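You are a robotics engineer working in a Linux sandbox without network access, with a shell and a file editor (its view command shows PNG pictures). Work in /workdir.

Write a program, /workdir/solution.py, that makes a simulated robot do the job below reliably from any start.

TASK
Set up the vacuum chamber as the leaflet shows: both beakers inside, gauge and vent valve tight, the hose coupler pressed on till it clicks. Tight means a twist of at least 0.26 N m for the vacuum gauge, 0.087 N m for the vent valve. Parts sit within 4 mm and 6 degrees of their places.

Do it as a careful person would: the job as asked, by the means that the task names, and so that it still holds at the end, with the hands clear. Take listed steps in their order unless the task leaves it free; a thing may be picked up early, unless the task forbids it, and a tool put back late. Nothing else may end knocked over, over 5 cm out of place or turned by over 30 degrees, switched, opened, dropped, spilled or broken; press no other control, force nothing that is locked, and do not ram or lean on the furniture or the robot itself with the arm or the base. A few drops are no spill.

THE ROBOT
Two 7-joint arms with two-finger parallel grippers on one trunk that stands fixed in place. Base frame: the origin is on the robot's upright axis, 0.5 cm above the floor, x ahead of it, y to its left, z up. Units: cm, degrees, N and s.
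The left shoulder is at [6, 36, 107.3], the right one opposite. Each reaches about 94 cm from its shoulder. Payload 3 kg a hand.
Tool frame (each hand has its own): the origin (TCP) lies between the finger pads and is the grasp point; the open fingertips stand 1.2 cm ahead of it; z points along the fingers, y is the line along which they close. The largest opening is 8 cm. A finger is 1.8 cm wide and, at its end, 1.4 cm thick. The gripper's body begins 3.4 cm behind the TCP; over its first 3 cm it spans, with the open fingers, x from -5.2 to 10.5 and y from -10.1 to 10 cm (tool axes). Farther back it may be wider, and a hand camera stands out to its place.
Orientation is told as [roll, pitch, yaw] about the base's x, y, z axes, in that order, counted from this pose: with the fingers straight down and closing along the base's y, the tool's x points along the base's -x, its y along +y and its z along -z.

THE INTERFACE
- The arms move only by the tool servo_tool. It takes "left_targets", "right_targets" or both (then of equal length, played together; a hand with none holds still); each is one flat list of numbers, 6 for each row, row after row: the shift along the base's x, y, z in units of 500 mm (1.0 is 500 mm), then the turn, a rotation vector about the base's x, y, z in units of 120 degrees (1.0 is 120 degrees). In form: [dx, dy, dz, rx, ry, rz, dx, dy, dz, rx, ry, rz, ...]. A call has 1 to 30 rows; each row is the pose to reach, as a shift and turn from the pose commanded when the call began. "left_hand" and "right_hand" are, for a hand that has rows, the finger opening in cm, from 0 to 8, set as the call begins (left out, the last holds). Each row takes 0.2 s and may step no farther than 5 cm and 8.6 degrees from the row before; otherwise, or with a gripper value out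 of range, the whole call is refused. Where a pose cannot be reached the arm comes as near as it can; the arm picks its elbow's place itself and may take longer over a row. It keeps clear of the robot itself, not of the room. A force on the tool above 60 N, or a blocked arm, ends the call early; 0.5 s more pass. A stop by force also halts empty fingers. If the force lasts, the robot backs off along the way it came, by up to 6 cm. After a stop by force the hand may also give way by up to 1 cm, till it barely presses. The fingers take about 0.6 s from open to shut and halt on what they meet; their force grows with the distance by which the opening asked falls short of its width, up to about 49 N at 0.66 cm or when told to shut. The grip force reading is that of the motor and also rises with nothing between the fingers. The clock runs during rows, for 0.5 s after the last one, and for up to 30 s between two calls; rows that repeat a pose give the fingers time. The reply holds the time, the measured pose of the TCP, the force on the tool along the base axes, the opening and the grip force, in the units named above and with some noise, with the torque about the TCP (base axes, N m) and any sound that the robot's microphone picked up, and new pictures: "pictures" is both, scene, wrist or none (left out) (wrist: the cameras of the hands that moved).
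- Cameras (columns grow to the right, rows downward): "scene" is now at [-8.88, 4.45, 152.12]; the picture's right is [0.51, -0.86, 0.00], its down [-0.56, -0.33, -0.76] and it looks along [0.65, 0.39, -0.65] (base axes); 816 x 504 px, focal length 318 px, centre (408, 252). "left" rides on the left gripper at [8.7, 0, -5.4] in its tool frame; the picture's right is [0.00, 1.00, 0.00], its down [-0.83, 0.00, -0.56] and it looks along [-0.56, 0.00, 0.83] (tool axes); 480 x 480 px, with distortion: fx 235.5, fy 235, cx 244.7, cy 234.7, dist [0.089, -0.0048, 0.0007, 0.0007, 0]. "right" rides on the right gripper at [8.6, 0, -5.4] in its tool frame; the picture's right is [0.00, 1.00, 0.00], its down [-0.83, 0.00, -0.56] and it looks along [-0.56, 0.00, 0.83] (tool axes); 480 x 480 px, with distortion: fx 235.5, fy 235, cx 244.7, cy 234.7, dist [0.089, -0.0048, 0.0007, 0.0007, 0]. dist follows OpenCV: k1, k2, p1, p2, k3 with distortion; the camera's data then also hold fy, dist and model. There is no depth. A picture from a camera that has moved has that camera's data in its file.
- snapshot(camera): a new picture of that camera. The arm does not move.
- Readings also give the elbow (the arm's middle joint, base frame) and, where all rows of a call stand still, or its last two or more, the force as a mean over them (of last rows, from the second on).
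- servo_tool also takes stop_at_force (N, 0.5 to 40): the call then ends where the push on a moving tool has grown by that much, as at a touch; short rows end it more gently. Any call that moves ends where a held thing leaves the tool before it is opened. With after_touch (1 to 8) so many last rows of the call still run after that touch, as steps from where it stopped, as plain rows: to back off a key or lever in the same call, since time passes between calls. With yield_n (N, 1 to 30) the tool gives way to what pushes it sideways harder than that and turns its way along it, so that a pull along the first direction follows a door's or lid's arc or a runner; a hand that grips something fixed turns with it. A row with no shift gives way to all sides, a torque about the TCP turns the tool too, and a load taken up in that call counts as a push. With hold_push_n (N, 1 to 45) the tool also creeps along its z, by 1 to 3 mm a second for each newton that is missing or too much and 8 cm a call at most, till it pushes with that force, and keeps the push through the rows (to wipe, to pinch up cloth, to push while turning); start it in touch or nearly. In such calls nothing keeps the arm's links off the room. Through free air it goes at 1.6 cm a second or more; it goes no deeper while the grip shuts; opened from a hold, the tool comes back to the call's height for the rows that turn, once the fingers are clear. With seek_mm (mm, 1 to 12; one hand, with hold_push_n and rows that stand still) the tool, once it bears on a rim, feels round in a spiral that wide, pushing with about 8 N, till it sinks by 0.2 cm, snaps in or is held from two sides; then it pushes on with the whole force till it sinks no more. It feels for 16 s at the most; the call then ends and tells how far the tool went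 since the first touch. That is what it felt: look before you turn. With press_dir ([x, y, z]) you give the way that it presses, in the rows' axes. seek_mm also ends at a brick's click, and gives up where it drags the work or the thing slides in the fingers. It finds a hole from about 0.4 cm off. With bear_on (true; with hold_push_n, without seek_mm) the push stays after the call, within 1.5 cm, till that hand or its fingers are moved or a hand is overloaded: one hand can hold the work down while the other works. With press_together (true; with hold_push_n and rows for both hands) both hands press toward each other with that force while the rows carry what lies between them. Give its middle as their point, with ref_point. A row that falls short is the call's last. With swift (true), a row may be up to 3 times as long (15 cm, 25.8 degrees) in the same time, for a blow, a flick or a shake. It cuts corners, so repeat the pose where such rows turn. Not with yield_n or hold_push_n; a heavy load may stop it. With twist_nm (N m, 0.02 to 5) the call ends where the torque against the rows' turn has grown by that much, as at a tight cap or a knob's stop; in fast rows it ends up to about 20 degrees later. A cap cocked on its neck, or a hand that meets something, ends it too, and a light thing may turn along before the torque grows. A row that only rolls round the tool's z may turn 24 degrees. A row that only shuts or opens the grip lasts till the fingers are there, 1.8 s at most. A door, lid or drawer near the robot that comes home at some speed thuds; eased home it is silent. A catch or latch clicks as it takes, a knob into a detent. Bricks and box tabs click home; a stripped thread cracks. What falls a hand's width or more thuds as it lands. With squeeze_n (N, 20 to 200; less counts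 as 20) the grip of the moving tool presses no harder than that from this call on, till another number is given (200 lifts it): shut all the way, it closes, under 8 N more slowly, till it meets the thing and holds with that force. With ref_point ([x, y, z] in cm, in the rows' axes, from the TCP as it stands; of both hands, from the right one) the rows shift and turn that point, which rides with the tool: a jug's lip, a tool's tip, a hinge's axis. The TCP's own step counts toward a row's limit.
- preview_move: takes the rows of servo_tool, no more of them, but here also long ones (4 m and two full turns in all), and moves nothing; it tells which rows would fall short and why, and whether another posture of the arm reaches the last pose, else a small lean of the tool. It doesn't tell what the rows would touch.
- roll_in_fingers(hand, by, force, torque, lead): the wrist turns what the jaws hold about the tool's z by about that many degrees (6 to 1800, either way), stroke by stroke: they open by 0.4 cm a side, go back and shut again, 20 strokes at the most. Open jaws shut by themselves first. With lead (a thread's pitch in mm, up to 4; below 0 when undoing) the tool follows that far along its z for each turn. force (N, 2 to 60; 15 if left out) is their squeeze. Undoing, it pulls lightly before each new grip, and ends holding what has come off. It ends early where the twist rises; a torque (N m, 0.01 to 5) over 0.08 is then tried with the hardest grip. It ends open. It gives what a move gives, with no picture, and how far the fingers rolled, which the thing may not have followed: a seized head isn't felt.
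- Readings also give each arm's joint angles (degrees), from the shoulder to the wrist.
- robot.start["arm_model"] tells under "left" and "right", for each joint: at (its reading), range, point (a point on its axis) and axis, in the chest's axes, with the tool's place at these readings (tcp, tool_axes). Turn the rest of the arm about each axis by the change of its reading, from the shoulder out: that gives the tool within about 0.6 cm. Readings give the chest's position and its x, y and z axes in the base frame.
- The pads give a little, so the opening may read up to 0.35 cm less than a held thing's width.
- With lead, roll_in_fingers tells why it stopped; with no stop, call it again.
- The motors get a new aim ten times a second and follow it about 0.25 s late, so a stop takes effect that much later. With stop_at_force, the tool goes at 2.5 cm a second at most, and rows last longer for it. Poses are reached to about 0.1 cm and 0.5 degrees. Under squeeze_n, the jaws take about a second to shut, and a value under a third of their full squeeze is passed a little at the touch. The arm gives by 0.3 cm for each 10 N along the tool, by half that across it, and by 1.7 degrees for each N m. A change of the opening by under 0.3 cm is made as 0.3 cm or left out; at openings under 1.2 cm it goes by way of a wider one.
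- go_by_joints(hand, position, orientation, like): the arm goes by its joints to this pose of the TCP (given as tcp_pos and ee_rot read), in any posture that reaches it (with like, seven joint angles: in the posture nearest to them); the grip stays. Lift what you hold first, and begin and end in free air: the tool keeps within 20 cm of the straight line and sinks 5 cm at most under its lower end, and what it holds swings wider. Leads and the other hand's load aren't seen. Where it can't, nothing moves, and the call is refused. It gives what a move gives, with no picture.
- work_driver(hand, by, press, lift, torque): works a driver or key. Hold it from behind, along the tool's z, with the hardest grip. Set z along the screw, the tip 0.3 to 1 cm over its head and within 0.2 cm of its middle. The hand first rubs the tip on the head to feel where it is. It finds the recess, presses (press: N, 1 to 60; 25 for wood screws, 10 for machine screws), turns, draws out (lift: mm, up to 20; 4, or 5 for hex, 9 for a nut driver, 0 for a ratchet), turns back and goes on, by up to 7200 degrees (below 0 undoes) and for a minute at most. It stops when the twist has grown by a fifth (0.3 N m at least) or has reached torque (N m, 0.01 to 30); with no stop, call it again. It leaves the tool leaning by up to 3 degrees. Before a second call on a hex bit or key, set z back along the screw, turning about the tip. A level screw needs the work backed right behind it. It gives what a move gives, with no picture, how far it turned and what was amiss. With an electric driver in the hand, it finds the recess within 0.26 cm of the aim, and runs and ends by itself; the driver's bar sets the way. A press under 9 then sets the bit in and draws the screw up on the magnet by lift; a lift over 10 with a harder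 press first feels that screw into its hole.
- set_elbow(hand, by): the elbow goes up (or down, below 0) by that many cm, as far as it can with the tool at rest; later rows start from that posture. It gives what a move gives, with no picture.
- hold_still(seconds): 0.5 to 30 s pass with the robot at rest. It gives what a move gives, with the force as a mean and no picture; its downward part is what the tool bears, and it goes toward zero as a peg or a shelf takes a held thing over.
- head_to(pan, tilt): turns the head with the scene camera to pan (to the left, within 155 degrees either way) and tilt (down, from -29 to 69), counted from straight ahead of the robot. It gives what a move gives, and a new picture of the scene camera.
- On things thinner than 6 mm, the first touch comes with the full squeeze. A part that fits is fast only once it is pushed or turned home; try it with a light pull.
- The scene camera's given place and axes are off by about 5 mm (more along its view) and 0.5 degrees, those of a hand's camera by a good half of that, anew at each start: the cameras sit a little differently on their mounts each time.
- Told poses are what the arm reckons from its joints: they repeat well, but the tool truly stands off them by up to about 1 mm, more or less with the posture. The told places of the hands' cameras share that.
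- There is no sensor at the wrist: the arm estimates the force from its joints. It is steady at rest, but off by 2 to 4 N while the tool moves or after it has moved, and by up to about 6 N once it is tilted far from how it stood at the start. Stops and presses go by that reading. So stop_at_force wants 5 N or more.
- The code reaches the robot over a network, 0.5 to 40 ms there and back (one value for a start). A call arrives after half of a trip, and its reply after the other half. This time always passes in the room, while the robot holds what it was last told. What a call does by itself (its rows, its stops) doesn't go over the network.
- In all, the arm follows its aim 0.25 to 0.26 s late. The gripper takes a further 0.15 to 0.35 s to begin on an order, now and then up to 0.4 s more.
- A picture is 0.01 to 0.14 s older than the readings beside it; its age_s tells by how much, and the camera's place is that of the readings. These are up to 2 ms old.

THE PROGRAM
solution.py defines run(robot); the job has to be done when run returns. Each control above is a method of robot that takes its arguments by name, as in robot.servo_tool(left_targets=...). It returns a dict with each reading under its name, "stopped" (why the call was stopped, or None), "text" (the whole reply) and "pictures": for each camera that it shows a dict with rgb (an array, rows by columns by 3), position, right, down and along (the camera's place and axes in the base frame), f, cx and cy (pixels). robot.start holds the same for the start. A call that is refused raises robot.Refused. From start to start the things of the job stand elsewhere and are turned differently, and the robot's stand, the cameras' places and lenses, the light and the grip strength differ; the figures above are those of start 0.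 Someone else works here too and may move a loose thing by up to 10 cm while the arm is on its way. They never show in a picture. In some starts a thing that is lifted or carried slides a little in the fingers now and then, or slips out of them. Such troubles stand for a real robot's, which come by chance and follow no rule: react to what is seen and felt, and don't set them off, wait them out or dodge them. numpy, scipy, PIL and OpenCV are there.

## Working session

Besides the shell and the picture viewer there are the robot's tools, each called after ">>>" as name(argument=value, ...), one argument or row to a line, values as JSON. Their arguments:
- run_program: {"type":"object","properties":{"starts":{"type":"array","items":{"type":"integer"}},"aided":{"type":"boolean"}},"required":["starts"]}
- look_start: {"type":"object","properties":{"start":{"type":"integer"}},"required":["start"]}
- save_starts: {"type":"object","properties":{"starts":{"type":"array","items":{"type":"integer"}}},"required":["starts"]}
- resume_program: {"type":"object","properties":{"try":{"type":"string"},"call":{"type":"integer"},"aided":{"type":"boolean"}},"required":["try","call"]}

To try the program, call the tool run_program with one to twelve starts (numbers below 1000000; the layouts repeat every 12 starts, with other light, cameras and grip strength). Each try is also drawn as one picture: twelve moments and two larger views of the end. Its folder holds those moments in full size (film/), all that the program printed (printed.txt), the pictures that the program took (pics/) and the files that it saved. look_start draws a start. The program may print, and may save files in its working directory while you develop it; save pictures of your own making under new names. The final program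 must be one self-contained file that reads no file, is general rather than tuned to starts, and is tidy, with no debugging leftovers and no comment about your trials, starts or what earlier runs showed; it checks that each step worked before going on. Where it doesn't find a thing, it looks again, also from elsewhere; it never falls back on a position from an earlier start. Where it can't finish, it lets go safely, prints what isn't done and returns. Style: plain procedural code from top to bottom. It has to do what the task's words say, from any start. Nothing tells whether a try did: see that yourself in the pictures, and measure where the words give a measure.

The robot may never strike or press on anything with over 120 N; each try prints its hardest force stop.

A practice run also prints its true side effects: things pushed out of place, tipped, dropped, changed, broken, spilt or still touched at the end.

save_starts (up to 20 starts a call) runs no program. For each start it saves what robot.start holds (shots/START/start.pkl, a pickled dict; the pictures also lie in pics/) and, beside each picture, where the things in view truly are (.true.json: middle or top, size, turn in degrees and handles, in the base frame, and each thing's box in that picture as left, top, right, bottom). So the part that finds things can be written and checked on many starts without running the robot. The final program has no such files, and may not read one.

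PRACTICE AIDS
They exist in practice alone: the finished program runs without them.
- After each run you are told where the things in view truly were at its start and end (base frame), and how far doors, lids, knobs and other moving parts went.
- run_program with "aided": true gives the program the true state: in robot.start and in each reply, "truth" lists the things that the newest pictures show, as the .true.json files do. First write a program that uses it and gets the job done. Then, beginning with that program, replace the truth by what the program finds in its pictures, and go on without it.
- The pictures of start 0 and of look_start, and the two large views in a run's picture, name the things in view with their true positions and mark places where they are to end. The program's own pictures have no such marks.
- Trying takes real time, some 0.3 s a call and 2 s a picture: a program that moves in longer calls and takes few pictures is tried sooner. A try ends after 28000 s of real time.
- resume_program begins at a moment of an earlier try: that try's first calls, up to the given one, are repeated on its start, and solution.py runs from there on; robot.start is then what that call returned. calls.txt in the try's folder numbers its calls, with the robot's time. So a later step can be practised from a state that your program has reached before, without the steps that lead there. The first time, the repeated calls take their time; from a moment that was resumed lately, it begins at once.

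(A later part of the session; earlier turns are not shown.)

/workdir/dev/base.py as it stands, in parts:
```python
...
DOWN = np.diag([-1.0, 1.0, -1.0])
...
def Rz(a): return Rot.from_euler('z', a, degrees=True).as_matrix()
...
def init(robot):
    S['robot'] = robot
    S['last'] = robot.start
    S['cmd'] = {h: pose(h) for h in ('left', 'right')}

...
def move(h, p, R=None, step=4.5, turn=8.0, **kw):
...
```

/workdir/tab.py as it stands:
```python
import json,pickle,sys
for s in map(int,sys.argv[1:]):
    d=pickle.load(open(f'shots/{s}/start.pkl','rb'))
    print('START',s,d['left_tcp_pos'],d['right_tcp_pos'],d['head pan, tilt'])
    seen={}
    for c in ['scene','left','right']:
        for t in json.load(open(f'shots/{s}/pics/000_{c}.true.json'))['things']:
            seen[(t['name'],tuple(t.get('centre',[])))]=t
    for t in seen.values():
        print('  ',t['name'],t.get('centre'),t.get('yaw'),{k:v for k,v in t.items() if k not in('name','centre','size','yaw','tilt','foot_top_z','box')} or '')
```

View /workdir/pics/m.png

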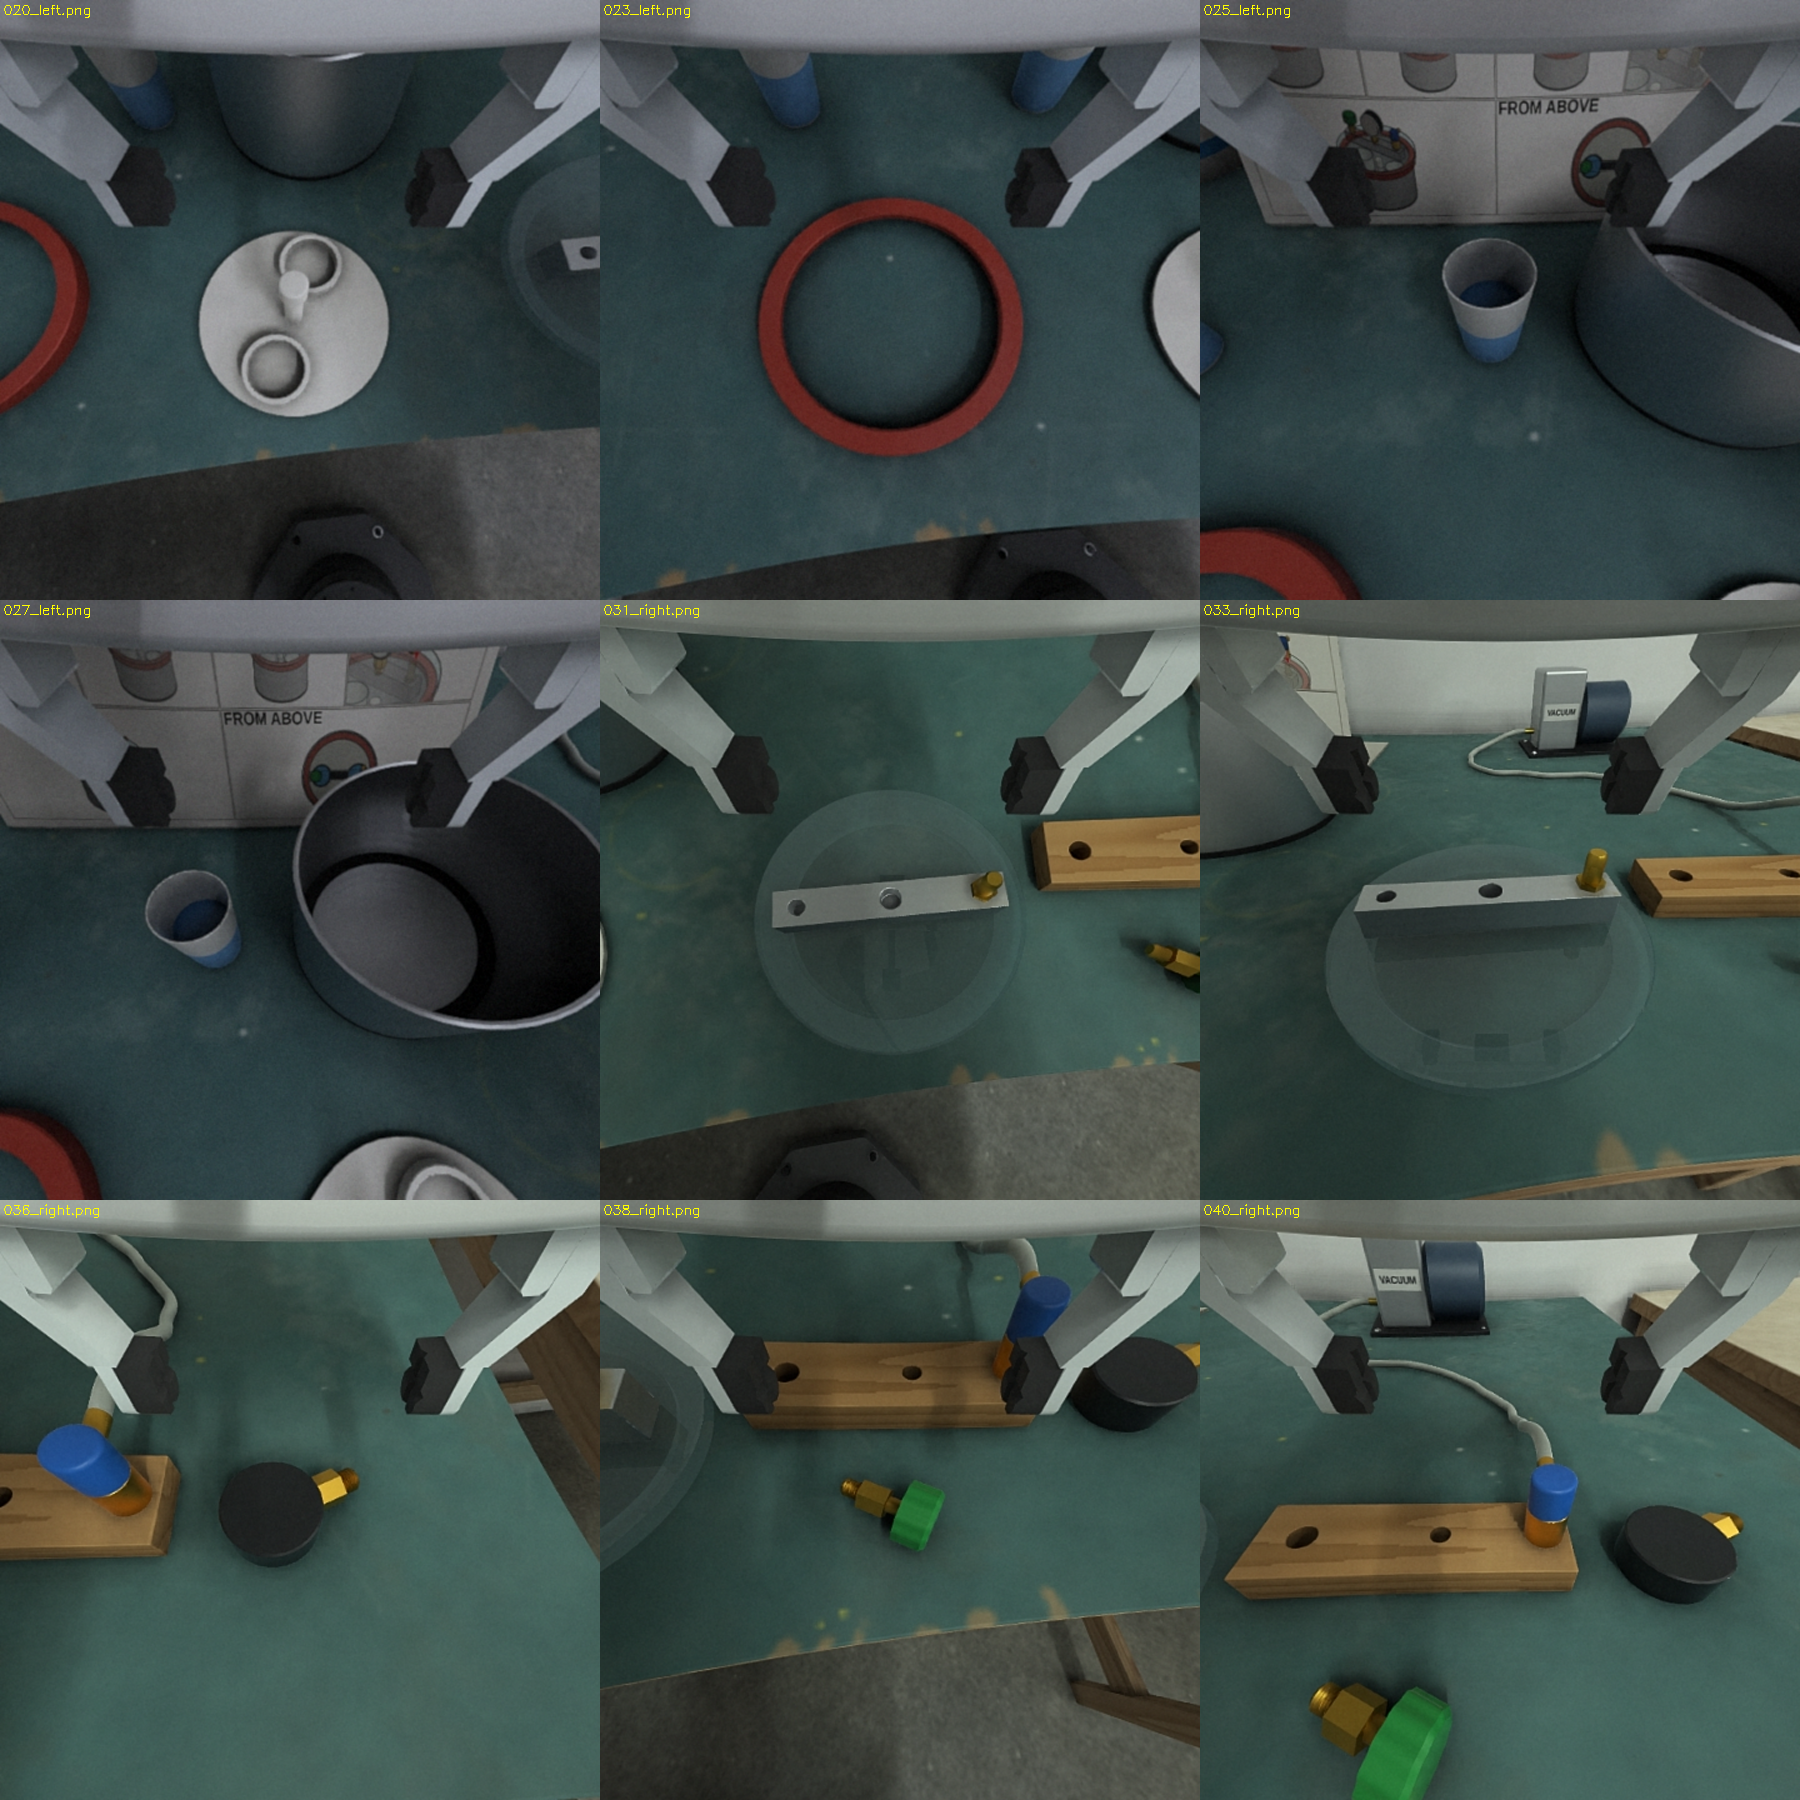

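```bash
cd /workdir/dev && cat > e2.py <<'E'
def brief(r,h):
    print(h, r[h+'_tcp_pos'], r[h+'_ee_rot'], 'F', r[h+'_ft_force'], 'T', r[h+'_ft_torque'], 'gap', r[h+'_finger_gap'], r[h+'_grip_force'], r['stopped'])
    for l in r['text'].split('\n'):
        if not l.startswith(('time','left_','right_','chest','head')): print('   >',l)
def run(robot):
    init(robot)
    T={t['name']:t for t in robot.start['truth']}
    c=np.array(T['vacuum pot']['centre']); top=T['vacuum pot']['foot_top_z'][1]
    d=c[:2]-[6,36]; a=np.degrees(np.arctan2(d[1],d[0])); u=np.array([np.cos(np.radians(a)),np.sin(np.radians(a)),0])
    g=c-8.45*u; g[2]=top-1.5
    R=Rz(a+90)@DOWN
    brief(move('left',g+[0,0,10],R,left_hand=3,pictures='wrist'),'left')
    brief(move('left',g,R,step=2,pictures='wrist'),'left')
    brief(robot.hold_still(seconds=1),'left')
    brief(move('left',g,R,left_hand=0),'left')
    brief(robot.hold_still(seconds=1),'left')
    brief(move('left',g+[0,0,2],R,step=0.5,pictures='both'),'left')
    brief(robot.hold_still(seconds=1),'left')
    g2=g+[-2,-10,0]
    brief(move('left',g2+[0,0,2],R,step=1,pictures='both'),'left')
    brief(move('left',g2,R,step=0.5),'left')
    brief(move('left',g2,R,left_hand=3),'left')
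    brief(move('left',g2+[0,0,12],R,pictures='both'),'left')
    print(robot.preview_move(left_targets=[0.5,0,0,0,0,0]))
E
cat base.py e2.py > ../solution.py
```

```text
(no output)
```

>>> run_program(
  starts=[7],
  aided=true,
)

```text
start 7: the program ran to its end; ended at 19 s after 12 calls; force stops 0; side effects: none; picture: runs/004_start7/film.png
truly, at the start (base frame, cm): vacuum pot middle [84.3, 12.4, 79.6], turned 1.0 degrees; cup carrier middle [62.2, 13.6, 78.8], turned 163.0 degrees; silicone beaker middle [82.9, 27.6, 78.3], turned -54.0 degrees; silicone beaker middle [81.4, 48.7, 78.3], turned -37.0 degrees; rim gasket middle [62.6, 40.1, 75.1], turned -77.0 degrees; chamber lid middle [67.0, -13.6, 77.3], turned -84.0 degrees; vacuum gauge middle [71.3, -47.6, 75.4], turned -154.0 degrees; vent valve middle [63.1, -32.9, 75.8], turned 66.0 degrees; hose coupler middle [71.8, -39.8, 78.3], turned -89.0 degrees; fittings holder middle [71.1, -33.0, 76.1], turned -89.0 degrees; leaflet middle [105.9, 27.6, 88.1], turned -88.0 degrees; vacuum hose middle [96.5, -25.4, 75.6]
truly, at the end (base frame, cm): vacuum pot middle [82.3, 2.3, 79.6], turned 0.0 degrees; cup carrier middle [62.2, 13.6, 78.8], turned 163.0 degrees; silicone beaker middle [82.9, 27.6, 78.3], turned -54.0 degrees; silicone beaker middle [81.4, 48.7, 78.3], turned -37.0 degrees; rim gasket middle [62.6, 40.1, 75.1], turned -77.0 degrees; chamber lid middle [67.0, -13.6, 77.3], turned -84.0 degrees; vacuum gauge middle [71.3, -47.6, 75.4], turned -154.0 degrees; vent valve middle [63.1, -32.9, 75.8], turned 66.0 degrees; hose coupler middle [71.8, -39.8, 78.3], turned -89.0 degrees; fittings holder middle [71.1, -33.0, 76.1], turned -89.0 degrees; leaflet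 middle [105.9, 27.6, 88.1], turned -88.0 degrees; vacuum hose middle [96.5, -25.4, 75.6]
-0.5, -0.1, 73.2] F [-2.1, 0.9, -8.7] T [-0.06, 0.49, 0.16] gap 0.44 63.8 None
   > left joints allow a turn about the tool's z of: [330.0, -30.0]
left [74.19, 4.86, 83.3] [0.0, 0.1, 73.2] F [0.8, 0.3, 1.1] T [-0.28, 0.0, 0.05] gap 3.04 0.0 None
   > left joints allow a turn about the tool's z of: [330.0, -30.0]
left [74.21, 4.91, 95.3] [0.0, 0.1, 73.2] F [0.2, 1.6, -1.0] T [-0.23, -0.09, -0.09] gap 3.04 0.2 None
   > left joints allow a turn about the tool's z of: [320.0, -30.0]
{'stopped': None, 'text': 'left hand would fall short: row 1 (row 1: the arm is stretched; short by 19.3 cm and 0.0 degrees; no clear posture reaches the last pose from here)', 'left hand would fall short': 'row 1 (row 1: the arm is stretched; short by 19.3 cm and 0.0 degrees; no clear posture reaches the last pose from here)', 'truth': [{'name': 'vacuum pot', 'centre': [82.3, 2.3, 79.6], 'size': [17.2, 17.2, 10.5], 'yaw': 0.0, 'tilt': 0, 'foot_top_z': [74.3, 84.8]}, {'name': 'cup carrier', 'centre': [62.2, 13.6, 78.8], 'size': [15.9, 15.9, 9.0], 'yaw': 163.0, 'tilt': 0, 'foot_top_z': [74.3, 83.3]}, {'name': 'silicone beaker', 'centre': [82.9, 27.6, 78.3], 'size': [5.2, 4.9, 8.0], 'yaw': -54.0, 'tilt': 0, 'foot_top_z': [74.3, 82.3]}, {'name': 'silicone beaker', 'centre': [81.4, 48.7, 78.3], 'size': [5.2, 4.9, 8.0], 'yaw': -37.0, 'tilt': 0, 'foot_top_z': [74.3, 82.3]}, {'name': 'rim gasket', 'centre': [62.6, 40.1, 75.1], 'size': [18.6, 18.6, 1.6], 'yaw': -77.0, 'tilt': 0, 'foot_top_z': [74.3, 75.9]}, {'name': 'chamber lid', 'centre': [67.0, -13.6, 77.3], 'size': [19.2, 19.2, 6.0], 'yaw': -84.0, 'tilt': 0, 'foot_top_z': [74.3, 80.3]}, {'name': 'vacuum gauge', 'centre': [71.3, -47.6, 75.4], 'size': [5.0, 2.2,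 7.3], 'yaw': -154.0, 'tilt': 90, 'foot_top_z': [74.3, 76.5]}, {'name': 'vent valve', 'centre': [63.1, -32.9, 75.8], 'size': [3.0, 3.0, 4.8], 'yaw': 66.0, 'tilt': 90, 'foot_top_z': [74.3, 77.3]}, {'name': 'hose coupler', 'centre': [71.8, -39.8, 78.3], 'size': [2.1, 3.3, 4.0], 'yaw': -89.0, 'tilt': 0, 'foot_top_z': [76.3, 80.3]}, {'name': 'fittings holder', 'centre': [71.1, -33.0, 76.1], 'size': [16.4, 4.8, 3.6], 'yaw': -89.0, 'tilt': 0, 'foot_top_z': [74.3, 77.9]}, {'name': 'leaflet', 'centre': [105.9, 27.6, 88.1], 'size': [43.8, 20.1, 27.7], 'yaw': -88.0, 'tilt': 0, 'foot_top_z': [74.3, 102.0]}, {'name': 'vacuum hose', 'centre': [96.5, -25.4, 75.6], 'corners': [[73.3, -39.8, 79.4], [113.5, -19.3, 77.3], [108.8, -9.8, 74.7], [73.3, -39.8, 79.4]], 'top_z': 79.5}], 'pictures': {}}
```

>>> save_starts(
  starts=[12,19,31,103,1000,5003,77777,999999],
)

```text
shots/12: start.pkl, pics/000_scene.true.json, pics/000_right.true.json, pics/000_left.true.json
shots/19: start.pkl, pics/000_scene.true.json, pics/000_right.true.json, pics/000_left.true.json
shots/31: start.pkl, pics/000_scene.true.json, pics/000_right.true.json, pics/000_left.true.json
shots/103: start.pkl, pics/000_scene.true.json, pics/000_right.true.json, pics/000_left.true.json
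shots/1000: start.pkl, pics/000_scene.true.json, pics/000_right.true.json, pics/000_left.true.json
shots/5003: start.pkl, pics/000_scene.true.json, pics/000_right.true.json, pics/000_left.true.json
shots/77777: start.pkl, pics/000_scene.true.json, pics/000_right.true.json, pics/000_left.true.json
shots/999999: start.pkl, pics/000_scene.true.json, pics/000_right.true.json, pics/000_left.true.json
```

```bash
cd /workdir; grep -v "joints allow" runs/004_start7/printed.txt | cut -c1-200 | head -14; python3 tab.py 12 19 31 103 1000| cut -c1-70;  cat shots/*/pics/*true.json | grep -o '"name": "[a-z ]*", "centre": [^]]*], "size": [^]]*]' | sed 's/"centre": [^]]*], //' | sort | uniq -c; python3 - <<'E'
import pickle
for s in [0,1,2,7,12,19,31,103,1000]:
    d=pickle.load(open(f'shots/{s}/start.pkl','rb'))
    print(s,[(c,p['f'],p['cx'],p['cy'],list(p.get('dist',[]))[:2]) for c,p in d['pictures'].items() if c!='right'], d['pictures']['left']['position']-d['left_tcp_pos'],d['pictures']['left']['along'])
E
```

```text
left [76.2, 14.87, 93.21] [0.2, -0.2, 73.3] F [0.1, -0.5, 0.6] T [-0.03, 0.07, -0.12] gap 3.0 0.1 None
left [76.19, 14.85, 83.31] [0.2, -0.1, 73.1] F [-0.4, -0.2, 0.1] T [-0.08, 0.03, 0.12] gap 3.0 0.0 None
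left [76.18, 14.85, 83.29] [0.2, -0.1, 73.1] F [-0.1, 0.1, 0.1] T [-0.11, 0.05, 0.11] gap 3.0 0.0 None
left [76.21, 14.85, 83.3] [-0.1, -0.1, 73.2] F [0.7, -0.1, 0.1] T [-0.11, -0.1, 0.13] gap 0.44 64.5 None
left [76.21, 14.85, 83.3] [-0.1, -0.1, 73.2] F [1.0, 0.0, 0.1] T [-0.02, -0.13, 0.16] gap 0.44 64.4 None
left [76.12, 14.98, 85.16] [0.9, 0.1, 73.2] F [-1.3, 0.7, -12.4] T [-0.06, 0.72, -0.02] gap 0.44 64.4 None
left [76.09, 14.94, 85.19] [0.1, 0.0, 73.2] F [-0.8, 0.5, -11.8] T [0.0, 0.81, -0.17] gap 0.44 63.6 None
left [74.22, 4.89, 85.26] [0.1, 0.0, 73.2] F [0.3, 1.5, -13.4] T [0.06, 1.09, -0.01] gap 0.44 64.1 None
left [74.26, 4.78, 83.41] [-0.5, -0.1, 73.2] F [-2.1, 0.9, -8.7] T [-0.06, 0.49, 0.16] gap 0.44 63.8 None
left [74.19, 4.86, 83.3] [0.0, 0.1, 73.2] F [0.8, 0.3, 1.1] T [-0.28, 0.0, 0.05] gap 3.04 0.0 None
left [74.21, 4.91, 95.3] [0.0, 0.1, 73.2] F [0.2, 1.6, -1.0] T [-0.23, -0.09, -0.09] gap 3.04 0.2 None
{'stopped': None, 'text': 'left hand would fall short: row 1 (row 1: the arm is stretched; short by 19.3 cm and 0.0 degrees; no clear posture reaches the last pose from here)', 'left hand would fall s
START 12 [47.82, 43.54, 109.96] [40.91, -3.3, 104.95] [12.1, 45.4]
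   vacuum pot [78.7, 37.2, 78.7] 113.0 
   cup carrier [56.3, 40.8, 78.0] 91.0 
   silicone beaker [67.0, 54.8, 77.5] -79.0 
   silicone beaker [75.3, 60.6, 77.5] 159.0 
   rim gasket [52.8, 68.3, 74.3] 10.0 
   chamber lid [65.8, 10.9, 76.5] -72.0 
   vacuum gauge [60.4, -15.2, 74.6] -43.0 
   vent valve [59.1, -5.9, 75.0] -41.0 
   hose coupler [72.4, -17.8, 77.5] -85.0 
   fittings holder [71.2, -11.1, 75.3] -85.0 
START 19 [50.96, 16.64, 106.22] [56.87, -21.51, 108.05] [0.6, 44.1]
   vacuum pot [84.3, 12.4, 79.6] 1.0 
   cup carrier [62.2, 13.6, 78.8] 163.0 
   silicone beaker [82.9, 27.6, 78.3] -54.0 
   silicone beaker [81.4, 48.7, 78.3] -37.0 
   rim gasket [62.6, 40.1, 75.1] -77.0 
   chamber lid [67.0, -13.6, 77.3] -84.0 
   vacuum gauge [71.3, -47.6, 75.4] -154.0 
   vent valve [63.1, -32.9, 75.8] 66.0 
   hose coupler [71.8, -39.8, 78.3] -89.0 
   fittings holder [71.1, -33.0, 76.1] -89.0 
START 31 [57.47, 26.79, 101.84] [48.21, -23.18, 107.95] [1.9, 43.4]
   vacuum pot [84.3, 12.4, 79.6] 1.0 
   cup carrier [62.2, 13.6, 78.8] 163.0 
   silicone beaker [82.9, 27.6, 78.3] -54.0 
   silicone beaker [81.4, 48.7, 78.3] -37.0 
   rim gasket [62.6, 40.1, 75.1] -77.0 
   chamber lid [67.0, -13.6, 77.3] -84.0 
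   vacuum gauge [71.3, -47.6, 75.4] -154.0 
   vent valve [63.1, -32.9, 75.8] 66.0 
   hose coupler [71.8, -39.8, 78.3] -89.0 
   fittings holder [71.1, -33.0, 76.1] -89.0 
START 103 [58.46, 20.69, 104.38] [56.89, -17.19, 107.65] [6.2, 43.3]
   vacuum pot [84.3, 12.5, 79.6] 1.0 
   cup carrier [62.2, 13.6, 78.8] 163.0 
   silicone beaker [82.9, 27.7, 78.3] -54.0 
   silicone beaker [81.4, 48.7, 78.3] -37.0 
   rim gasket [62.5, 40.2, 75.1] -77.0 
   chamber lid [67.0, -13.6, 77.3] -84.0 
   vacuum gauge [71.3, -47.6, 75.4] -154.0 
   vent valve [63.1, -32.9, 75.8] 66.0 
   hose coupler [71.8, -39.8, 78.3] -89.0 
   fittings holder [71.2, -33.0, 76.1] -89.0 
START 1000 [51.98, 29.61, 107.07] [58.5, -25.27, 106.93] [4.3, 43.1]
   vacuum pot [83.3, 18.9, 79.5] -173.0 
   cup carrier [63.6, 21.4, 78.7] -85.0 
   silicone beaker [69.9, 7.7, 78.2] 150.0 
   silicone beaker [82.5, 36.1, 78.2] 42.0 
   rim gasket [62.8, 46.3, 75.0] -79.0 
   chamber lid [72.2, -8.7, 77.2] -80.0 
   vacuum gauge [61.8, -34.9, 75.3] 113.0 
   vent valve [68.1, -44.6, 75.7] -169.0 
   hose coupler [68.7, -38.9, 78.2] -86.0 
   fittings holder [67.7, -32.1, 76.0] -86.0 
     60 "name": "chamber lid", "size": [19.2, 19.2, 6.0]
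     60 "name": "cup carrier", "size": [15.9, 15.9, 9.0]
     57 "name": "fittings holder", "size": [16.4, 4.8, 3.6]
     60 "name": "hose coupler", "size": [2.1, 3.3, 4.0]
      3 "name": "leaflet", "size": [43.8, 20.1, 27.7]
     60 "name": "rim gasket", "size": [18.6, 18.6, 1.6]
    120 "name": "silicone beaker", "size": [5.2, 4.9, 8.0]
     60 "name": "vacuum gauge", "size": [5.0, 2.2, 7.3]
     60 "name": "vacuum pot", "size": [17.2, 17.2, 10.5]
     60 "name": "vent valve", "size": [3.0, 3.0, 4.8]
0 [('scene', 317.6, 408.0, 252.0, []), ('left', 235.5, 244.7, 234.7, [np.float64(0.089), np.float64(-0.0048)])] [-8.77  0.03  5.36] [ 5.642e-01 -1.000e-04 -8.256e-01]
1 [('scene', 300.8, 408.0, 252.0, []), ('left', 235.5, 244.7, 234.7, [np.float64(0.089), np.float64(-0.0048)])] [-8.66  0.    5.39] [ 0.5608  0.0009 -0.828 ]
2 [('scene', 339.3, 408.0, 252.0, []), ('left', 235.5, 244.7, 234.7, [np.float64(0.089), np.float64(-0.0048)])] [-8.67  0.01  5.38] [ 5.632e-01  6.000e-04 -8.263e-01]
7 [('scene', 393.7, 408.0, 252.0, []), ('left', 235.5, 244.7, 234.7, [np.float64(0.089), np.float64(-0.0048)])] [-8.67  0.02  5.37] [ 5.615e-01  3.000e-04 -8.274e-01]
12 [('scene', 304.3, 408.0, 252.0, []), ('left', 235.5, 244.7, 234.7, [np.float64(0.089), np.float64(-0.0048)])] [-8.69  0.    5.44] [ 0.5621 -0.0022 -0.827 ]
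19 [('scene', 380.7, 408.0, 252.0, []), ('left', 235.5, 244.7, 234.7, [np.float64(0.089), np.float64(-0.0048)])] [-8.67  0.01  5.38] [ 5.623e-01 -7.000e-04 -8.269e-01]
31 [('scene', 416.1, 408.0, 252.0, []), ('left', 235.5, 244.7, 234.7, [np.float64(0.089), np.float64(-0.0048)])] [-8.68  0.    5.37] [ 0.5626  0.0018 -0.8268]
103 [('scene', 324.0, 408.0, 252.0, []), ('left', 235.5, 244.7, 234.7, [np.float64(0.089), np.float64(-0.0048)])] [-8.66  0.01  5.39] [ 0.5628  0.0009 -0.8265]
1000 [('scene', 418.2, 408.0, 252.0, []), ('left', 235.5, 244.7, 234.7, [np.float64(0.089), np.float64(-0.0048)])] [-8.66 -0.01  5.37] [ 5.638e-01 -8.000e-04 -8.259e-01]
```

View /workdir/runs/004_start7/film.png

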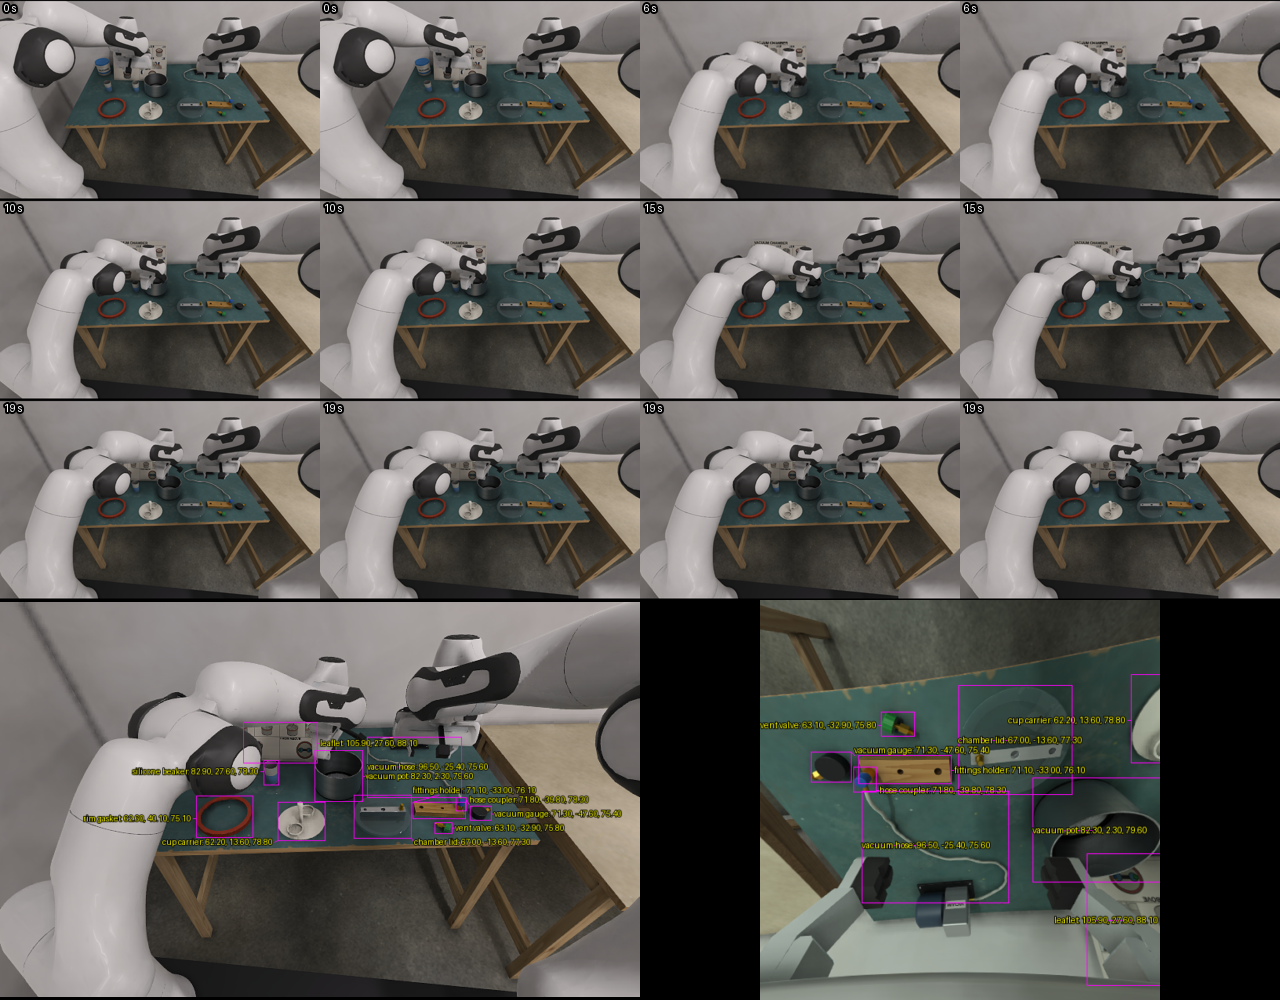

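```bash
cd /workdir/dev && cat > base.py <<'E'
import pickle
import numpy as np
import cv2
from scipy.spatial.transform import Rotation as Rot

DOWN = np.diag([-1.0, 1.0, -1.0])
UP = np.array([0, 0, 1.0])
SHOULDER = {'left': np.array([6, 36, 107.3]), 'right': np.array([6, -36, 107.3])}
S = {'views': []}

def rot(v): return Rot.from_rotvec(v, degrees=True).as_matrix()
def rotvec(R): return Rot.from_matrix(R).as_rotvec(degrees=True)
def heading(a): return np.array([np.cos(np.radians(a)), np.sin(np.radians(a)), 0.0])
def angle_of(v): return np.degrees(np.arctan2(v[1], v[0]))
def wrap(a, period=360.0): return (a + period / 2) % period - period / 2

def axes(yaw, lean=0.0, toward=None):
    """fingers lean by `lean` degrees toward heading `toward` (default: away from the camera side)"""
    toward = yaw if toward is None else toward
    return rot(lean * heading(toward - 90)) @ rot(yaw * UP) @ DOWN

def split(h, p, R):
    z = R[:, 2]
    lean = np.degrees(np.arccos(np.clip(-z[2], -1, 1)))
    swing = lean * heading(angle_of(z) - 90)
    yaw = angle_of(-(rot(-swing) @ R)[:, 0])
    mid = angle_of(p - SHOULDER[h]) + (45 if h == 'right' else -45)
    return swing, mid + wrap(yaw - mid)

def init(robot):
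    S['robot'] = robot
    S['last'] = robot.start
    S['cmd'] = {h: pose(h) for h in ('left', 'right')}
    S['truth'] = {}
    note(robot.start)

def note(r):
    if 'left_tcp_pos' in r: S['last'] = r
    for t in r.get('truth', []):
        S['truth'][t['name']] = t
    for c, pic in r.get('pictures', {}).items():
        v = dict(pic); v['cam'] = c; v['truth'] = r.get('truth'); v['tag'] = S.get('tag')
        if c != 'scene':
            v['tcp'], v['tool'] = pose(c); v['gap'] = S['last'][c + '_finger_gap']; v['joints'] = S['last'][c + '_joint angles']
        S['views'].append(v)
    return r

def pose(h):
    r = S['last']
    return np.array(r[h + '_tcp_pos'], float), Rot.from_euler('xyz', r[h + '_ee_rot'], degrees=True).as_matrix() @ DOWN

def brief(r, h, tag=''):
    print(tag, 't', r['time'], h[0], r[h+'_tcp_pos'], r[h+'_ee_rot'], 'F', r[h+'_ft_force'], 'T', r[h+'_ft_torque'], 'gap', r[h+'_finger_gap'], r[h+'_grip_force'], r['stopped'] or '')
    for l in r['text'].split('\n'):
        if not l.startswith(('time', 'left_', 'right_', 'chest', 'head', 'stopped')) and 'joints allow' not in l: print('   >', l)
    return r

def play(h, poses, **kw):
    p0, R0 = S['cmd'][h]
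    rows = [float(x) for p, R in poses for x in list((p - p0) / 50) + list(rotvec(R @ R0.T) / 120)]
    if 'hand' in kw: kw[h + '_hand'] = kw.pop('hand')
    r = note(S['robot'].servo_tool(**{h + '_targets': rows}, **kw))
    S['cmd'][h] = poses[-1]
    if r['stopped'] or 'hold_push_n' in kw or 'yield_n' in kw or 'out of reach' in r['text']:
        S['cmd'][h] = pose(h)
    if r['stopped'] or 'out of reach' in r['text'] or S.get('verbose'): brief(r, h, S.get('tag', ''))
    return r

def move(h, p, R=None, step=4.5, turn=7.5, still=0, **kw):
    p0, R0 = S['cmd'][h]
    p = np.asarray(p, float)
    R = R0 if R is None else R
    s0, y0 = split(h, p0, R0); s1, y1 = split(h, p, R)
    total = np.linalg.norm(s1 - s0) + abs(y1 - y0)
    n = max(1, int(np.ceil(max(np.linalg.norm(p - p0) / step, total / turn))))
    poses = [(p0 + (p - p0) * t, rot(s0 + (s1 - s0) * t) @ axes(y0 + (y1 - y0) * t)) for t in np.arange(1, n + 1) / n]
    poses += [poses[-1]] * still
    chunk = 30 if total < 130 else 16
    for i in range(0, len(poses), chunk):
        k = dict(kw)
        if i + chunk < len(poses): k.pop('pictures', None)
        r = play(h, poses[i:i + chunk], **k)
        if r['stopped'] or 'out of reach' in r['text']: break
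    return r

def grip(h, w, rows=5, **kw):
    return play(h, [S['cmd'][h]] * rows, hand=w, **kw)

def snap(c): return note(S['robot'].snapshot(camera=c))

CAM = np.array([8.7, 0, -5.4]); CAMDIR = np.array([-0.563, 0, 0.826])
def look(h, target, dist, yaw=0, lean=0, toward=None, off=0, **kw):
    R = axes(yaw, lean, toward)
    d = rot([0, off, 0]) @ CAMDIR
    return move(h, np.asarray(target, float) - R @ (CAM + dist * d), R, still=2, pictures='wrist', **kw)

def dump(name='views.pkl'):
    pickle.dump(S['views'], open(name, 'wb'))
def C(name): return np.array(S['truth'][name]['centre'], float)
E
cat > e3.py <<'E'
def run(robot):
    init(robot)
    move('right',[55,-40,110])
    S['tag']='gasket'
    g=C('rim gasket')
    for yaw,lean,d in [(0,-20,30),(0,10,28),(90,-10,28),(-90,-10,28),(-170,10,28),(-170,35,28),(-45,-25,22),(0,20,24)]:
        look('left',g,d,yaw,lean,off=8)
    S['tag']='carrier'
    g=C('cup carrier')
    for yaw,lean,d in [(0,-20,26),(0,25,24),(-90,10,24),(-170,35,24),(60,0,24)]:
        look('left',g,d,yaw,lean,off=8)
    S['tag']='beaker'
    g=np.array([81.4,48.7,79])
    for yaw,lean,d in [(0,0,18),(0,30,17),(45,10,17)]:
        look('left',g,d,yaw,lean,off=5)
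    move('left',[65,30,108],axes(0))
    S['tag']='pot'
    g=C('vacuum pot')+[0,0,3]
    for yaw,lean,d in [(-15,0,28),(-15,20,26),(-50,10,27)]:
        look('left',g,d,yaw,lean,off=5)
    move('left',[55,45,110],axes(0))
    S['tag']='lid'
    g=C('chamber lid')
    for yaw,lean,d in [(0,-25,22),(0,10,20),(90,-10,22),(-80,-10,22),(190,10,22),(190,35,20),(0,30,18)]:
        look('right',g,d,yaw,lean,off=5)
    move('right',[65,-25,100],axes(0))
    S['tag']='holder'
    g=C('fittings holder')
    for yaw,lean,d in [(0,-25,18),(0,25,17),(90,0,18),(190,35,17)]:
        look('right',g,d,yaw,lean,off=5)
    S['tag']='coupler'
    g=C('hose coupler')
    for yaw,lean,d in [(90,15,15),(0,15,15),(-80,15,15)]:
        look('right',g,d,yaw,lean,off=5)
    S['tag']='gauge'
    g=C('vacuum gauge')
    for yaw,lean,d in [(0,-25,18),(25,15,16),(115,15,16)]:
        look('right',g,d,yaw,lean,off=5)
    S['tag']='valve'
    g=C('vent valve')
    for yaw,lean,d in [(150,10,16),(60,10,16),(0,-25,16),(-25,15,15)]:
        look('right',g,d,yaw,lean,off=5)
    S['tag']='fingers'
    move('right',[62,-20,100],axes(0),pictures='wrist')
    for w in (5,2.5,0): grip('right',w,pictures='wrist')
    S['tag']='hand'
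    move('right',[62,-12,100],axes(0),hand=8)
    look('left',[62,-12,105],30,-90,50,pictures='wrist') if 0 else None
    look('left',[60,-12,104],36,-90,50)
    move('right',[62,-12,100],axes(90))
    snap('left')
    dump()
E
cat base.py e3.py > ../solution.py
```

```text
(no output)
```

>>> run_program(
  starts=[7],
  aided=true,
)

```text
start 7: the program ran to its end; ended at 175 s after 62 calls; force stops 0; side effects: none; picture: runs/006_start7/film.png
truly, at the start (base frame, cm): vacuum pot middle [84.3, 12.4, 79.6], turned 1.0 degrees; cup carrier middle [62.2, 13.6, 78.8], turned 163.0 degrees; silicone beaker middle [82.9, 27.6, 78.3], turned -54.0 degrees; silicone beaker middle [81.4, 48.7, 78.3], turned -37.0 degrees; rim gasket middle [62.6, 40.1, 75.1], turned -77.0 degrees; chamber lid middle [67.0, -13.6, 77.3], turned -84.0 degrees; vacuum gauge middle [71.3, -47.6, 75.4], turned -154.0 degrees; vent valve middle [63.1, -32.9, 75.8], turned 66.0 degrees; hose coupler middle [71.8, -39.8, 78.3], turned -89.0 degrees; fittings holder middle [71.1, -33.0, 76.1], turned -89.0 degrees; leaflet middle [105.9, 27.6, 88.1], turned -88.0 degrees; vacuum hose middle [96.5, -25.4, 75.6]
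truly, at the end (base frame, cm): vacuum pot middle [84.3, 12.4, 79.6], turned 1.0 degrees; cup carrier middle [62.2, 13.6, 78.8], turned 163.0 degrees; silicone beaker middle [82.9, 27.6, 78.3], turned -54.0 degrees; silicone beaker middle [81.4, 48.7, 78.3], turned -37.0 degrees; rim gasket middle [62.6, 40.1, 75.1], turned -77.0 degrees; chamber lid middle [67.0, -13.6, 77.3], turned -84.0 degrees; vacuum gauge middle [71.3, -47.6, 75.4], turned -154.0 degrees; vent valve middle [63.1, -32.9, 75.8], turned 66.0 degrees; hose coupler middle [71.8, -39.8, 78.3], turned -89.0 degrees; fittings holder middle [71.1, -33.0, 76.1], turned -89.0 degrees; vacuum hose middle [96.5, -25.4, 75.6]
gasket t 21.1 l [75.07, 42.33, 90.26] [-0.1, -29.0, -169.7] F [2.8, 1.3, 2.9] T [-0.09, 0.2, 0.12] gap 8.0 0.1 
   > left hand out of reach, approached as far as the arm can: row 4 (row 4: the arm is stretched; short by 2.0 cm and 6.0 degrees)
carrier t 42.6 l [72.14, 15.66, 91.0] [-2.2, -32.9, -165.0] F [2.2, 0.1, 1.9] T [-0.05, 0.13, -0.03] gap 8.0 0.1 
   > left hand out of reach, approached as far as the arm can: row 16 (row 16: the arm is stretched; short by 0.8 cm and 5.0 degrees)
lid t 96.7 r [73.2, -12.46, 88.14] [-0.2, -24.8, -170.1] F [0.8, -1.2, 1.2] T [-0.02, 0.03, -0.17] gap 8.0 0.0 
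   > right hand out of reach, approached as far as the arm can: row 3 (row 3: the arm is stretched; short by 0.9 cm and 4.0 degrees)
holder t 120.8 r [75.23, -32.21, 84.35] [8.5, -28.6, 173.0] F [0.1, -0.7, 1.5] T [0.11, 0.07, -0.16] gap 8.0 0.0 
   > right hand out of reach, approached as far as the arm can: row 16 (row 16: the arm is stretched; short by 0.4 cm and 4.0 degrees)
```

```bash
cd /workdir/runs/006_start7; ls; python3 - <<'E'
import pickle,cv2,numpy as np
V=pickle.load(open('views.pkl','rb'))
print([(i,v['cam'][0],v['tag']) for i,v in enumerate(V)])
ims=[]
for i,v in enumerate(V):
    if v['cam']=='scene' or i<3: continue
    im=cv2.resize(v['rgb'][::-1,::-1,::-1].copy(),(240,240),interpolation=cv2.INTER_AREA)
    cv2.putText(im,str(i),(3,14),0,0.5,(0,255,255),1); ims.append(im)
while len(ims)%8: ims.append(ims[0]*0)
cv2.imwrite('/workdir/pics/m.png',np.vstack([np.hstack(ims[i:i+8]) for i in range(0,len(ims),8)]))
E
```

```text
calls.txt
film
film.png
pics
printed.txt
solution.py
views.pkl
[(0, 's', None), (1, 'r', None), (2, 'l', None), (3, 'l', 'gasket'), (4, 'l', 'gasket'), (5, 'l', 'gasket'), (6, 'l', 'gasket'), (7, 'l', 'gasket'), (8, 'l', 'gasket'), (9, 'l', 'gasket'), (10, 'l', 'gasket'), (11, 'l', 'carrier'), (12, 'l', 'carrier'), (13, 'l', 'carrier'), (14, 'l', 'carrier'), (15, 'l', 'carrier'), (16, 'l', 'beaker'), (17, 'l', 'beaker'), (18, 'l', 'beaker'), (19, 'l', 'pot'), (20, 'l', 'pot'), (21, 'l', 'pot'), (22, 'r', 'lid'), (23, 'r', 'lid'), (24, 'r', 'lid'), (25, 'r', 'lid'), (26, 'r', 'lid'), (27, 'r', 'lid'), (28, 'r', 'lid'), (29, 'r', 'holder'), (30, 'r', 'holder'), (31, 'r', 'holder'), (32, 'r', 'coupler'), (33, 'r', 'coupler'), (34, 'r', 'coupler'), (35, 'r', 'gauge'), (36, 'r', 'gauge'), (37, 'r', 'gauge'), (38, 'r', 'valve'), (39, 'r',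 'valve'), (40, 'r', 'valve'), (41, 'r', 'valve'), (42, 'r', 'fingers'), (43, 'r', 'fingers'), (44, 'r', 'fingers'), (45, 'r', 'fingers'), (46, 'l', 'hand'), (47, 'l', 'hand')]
```

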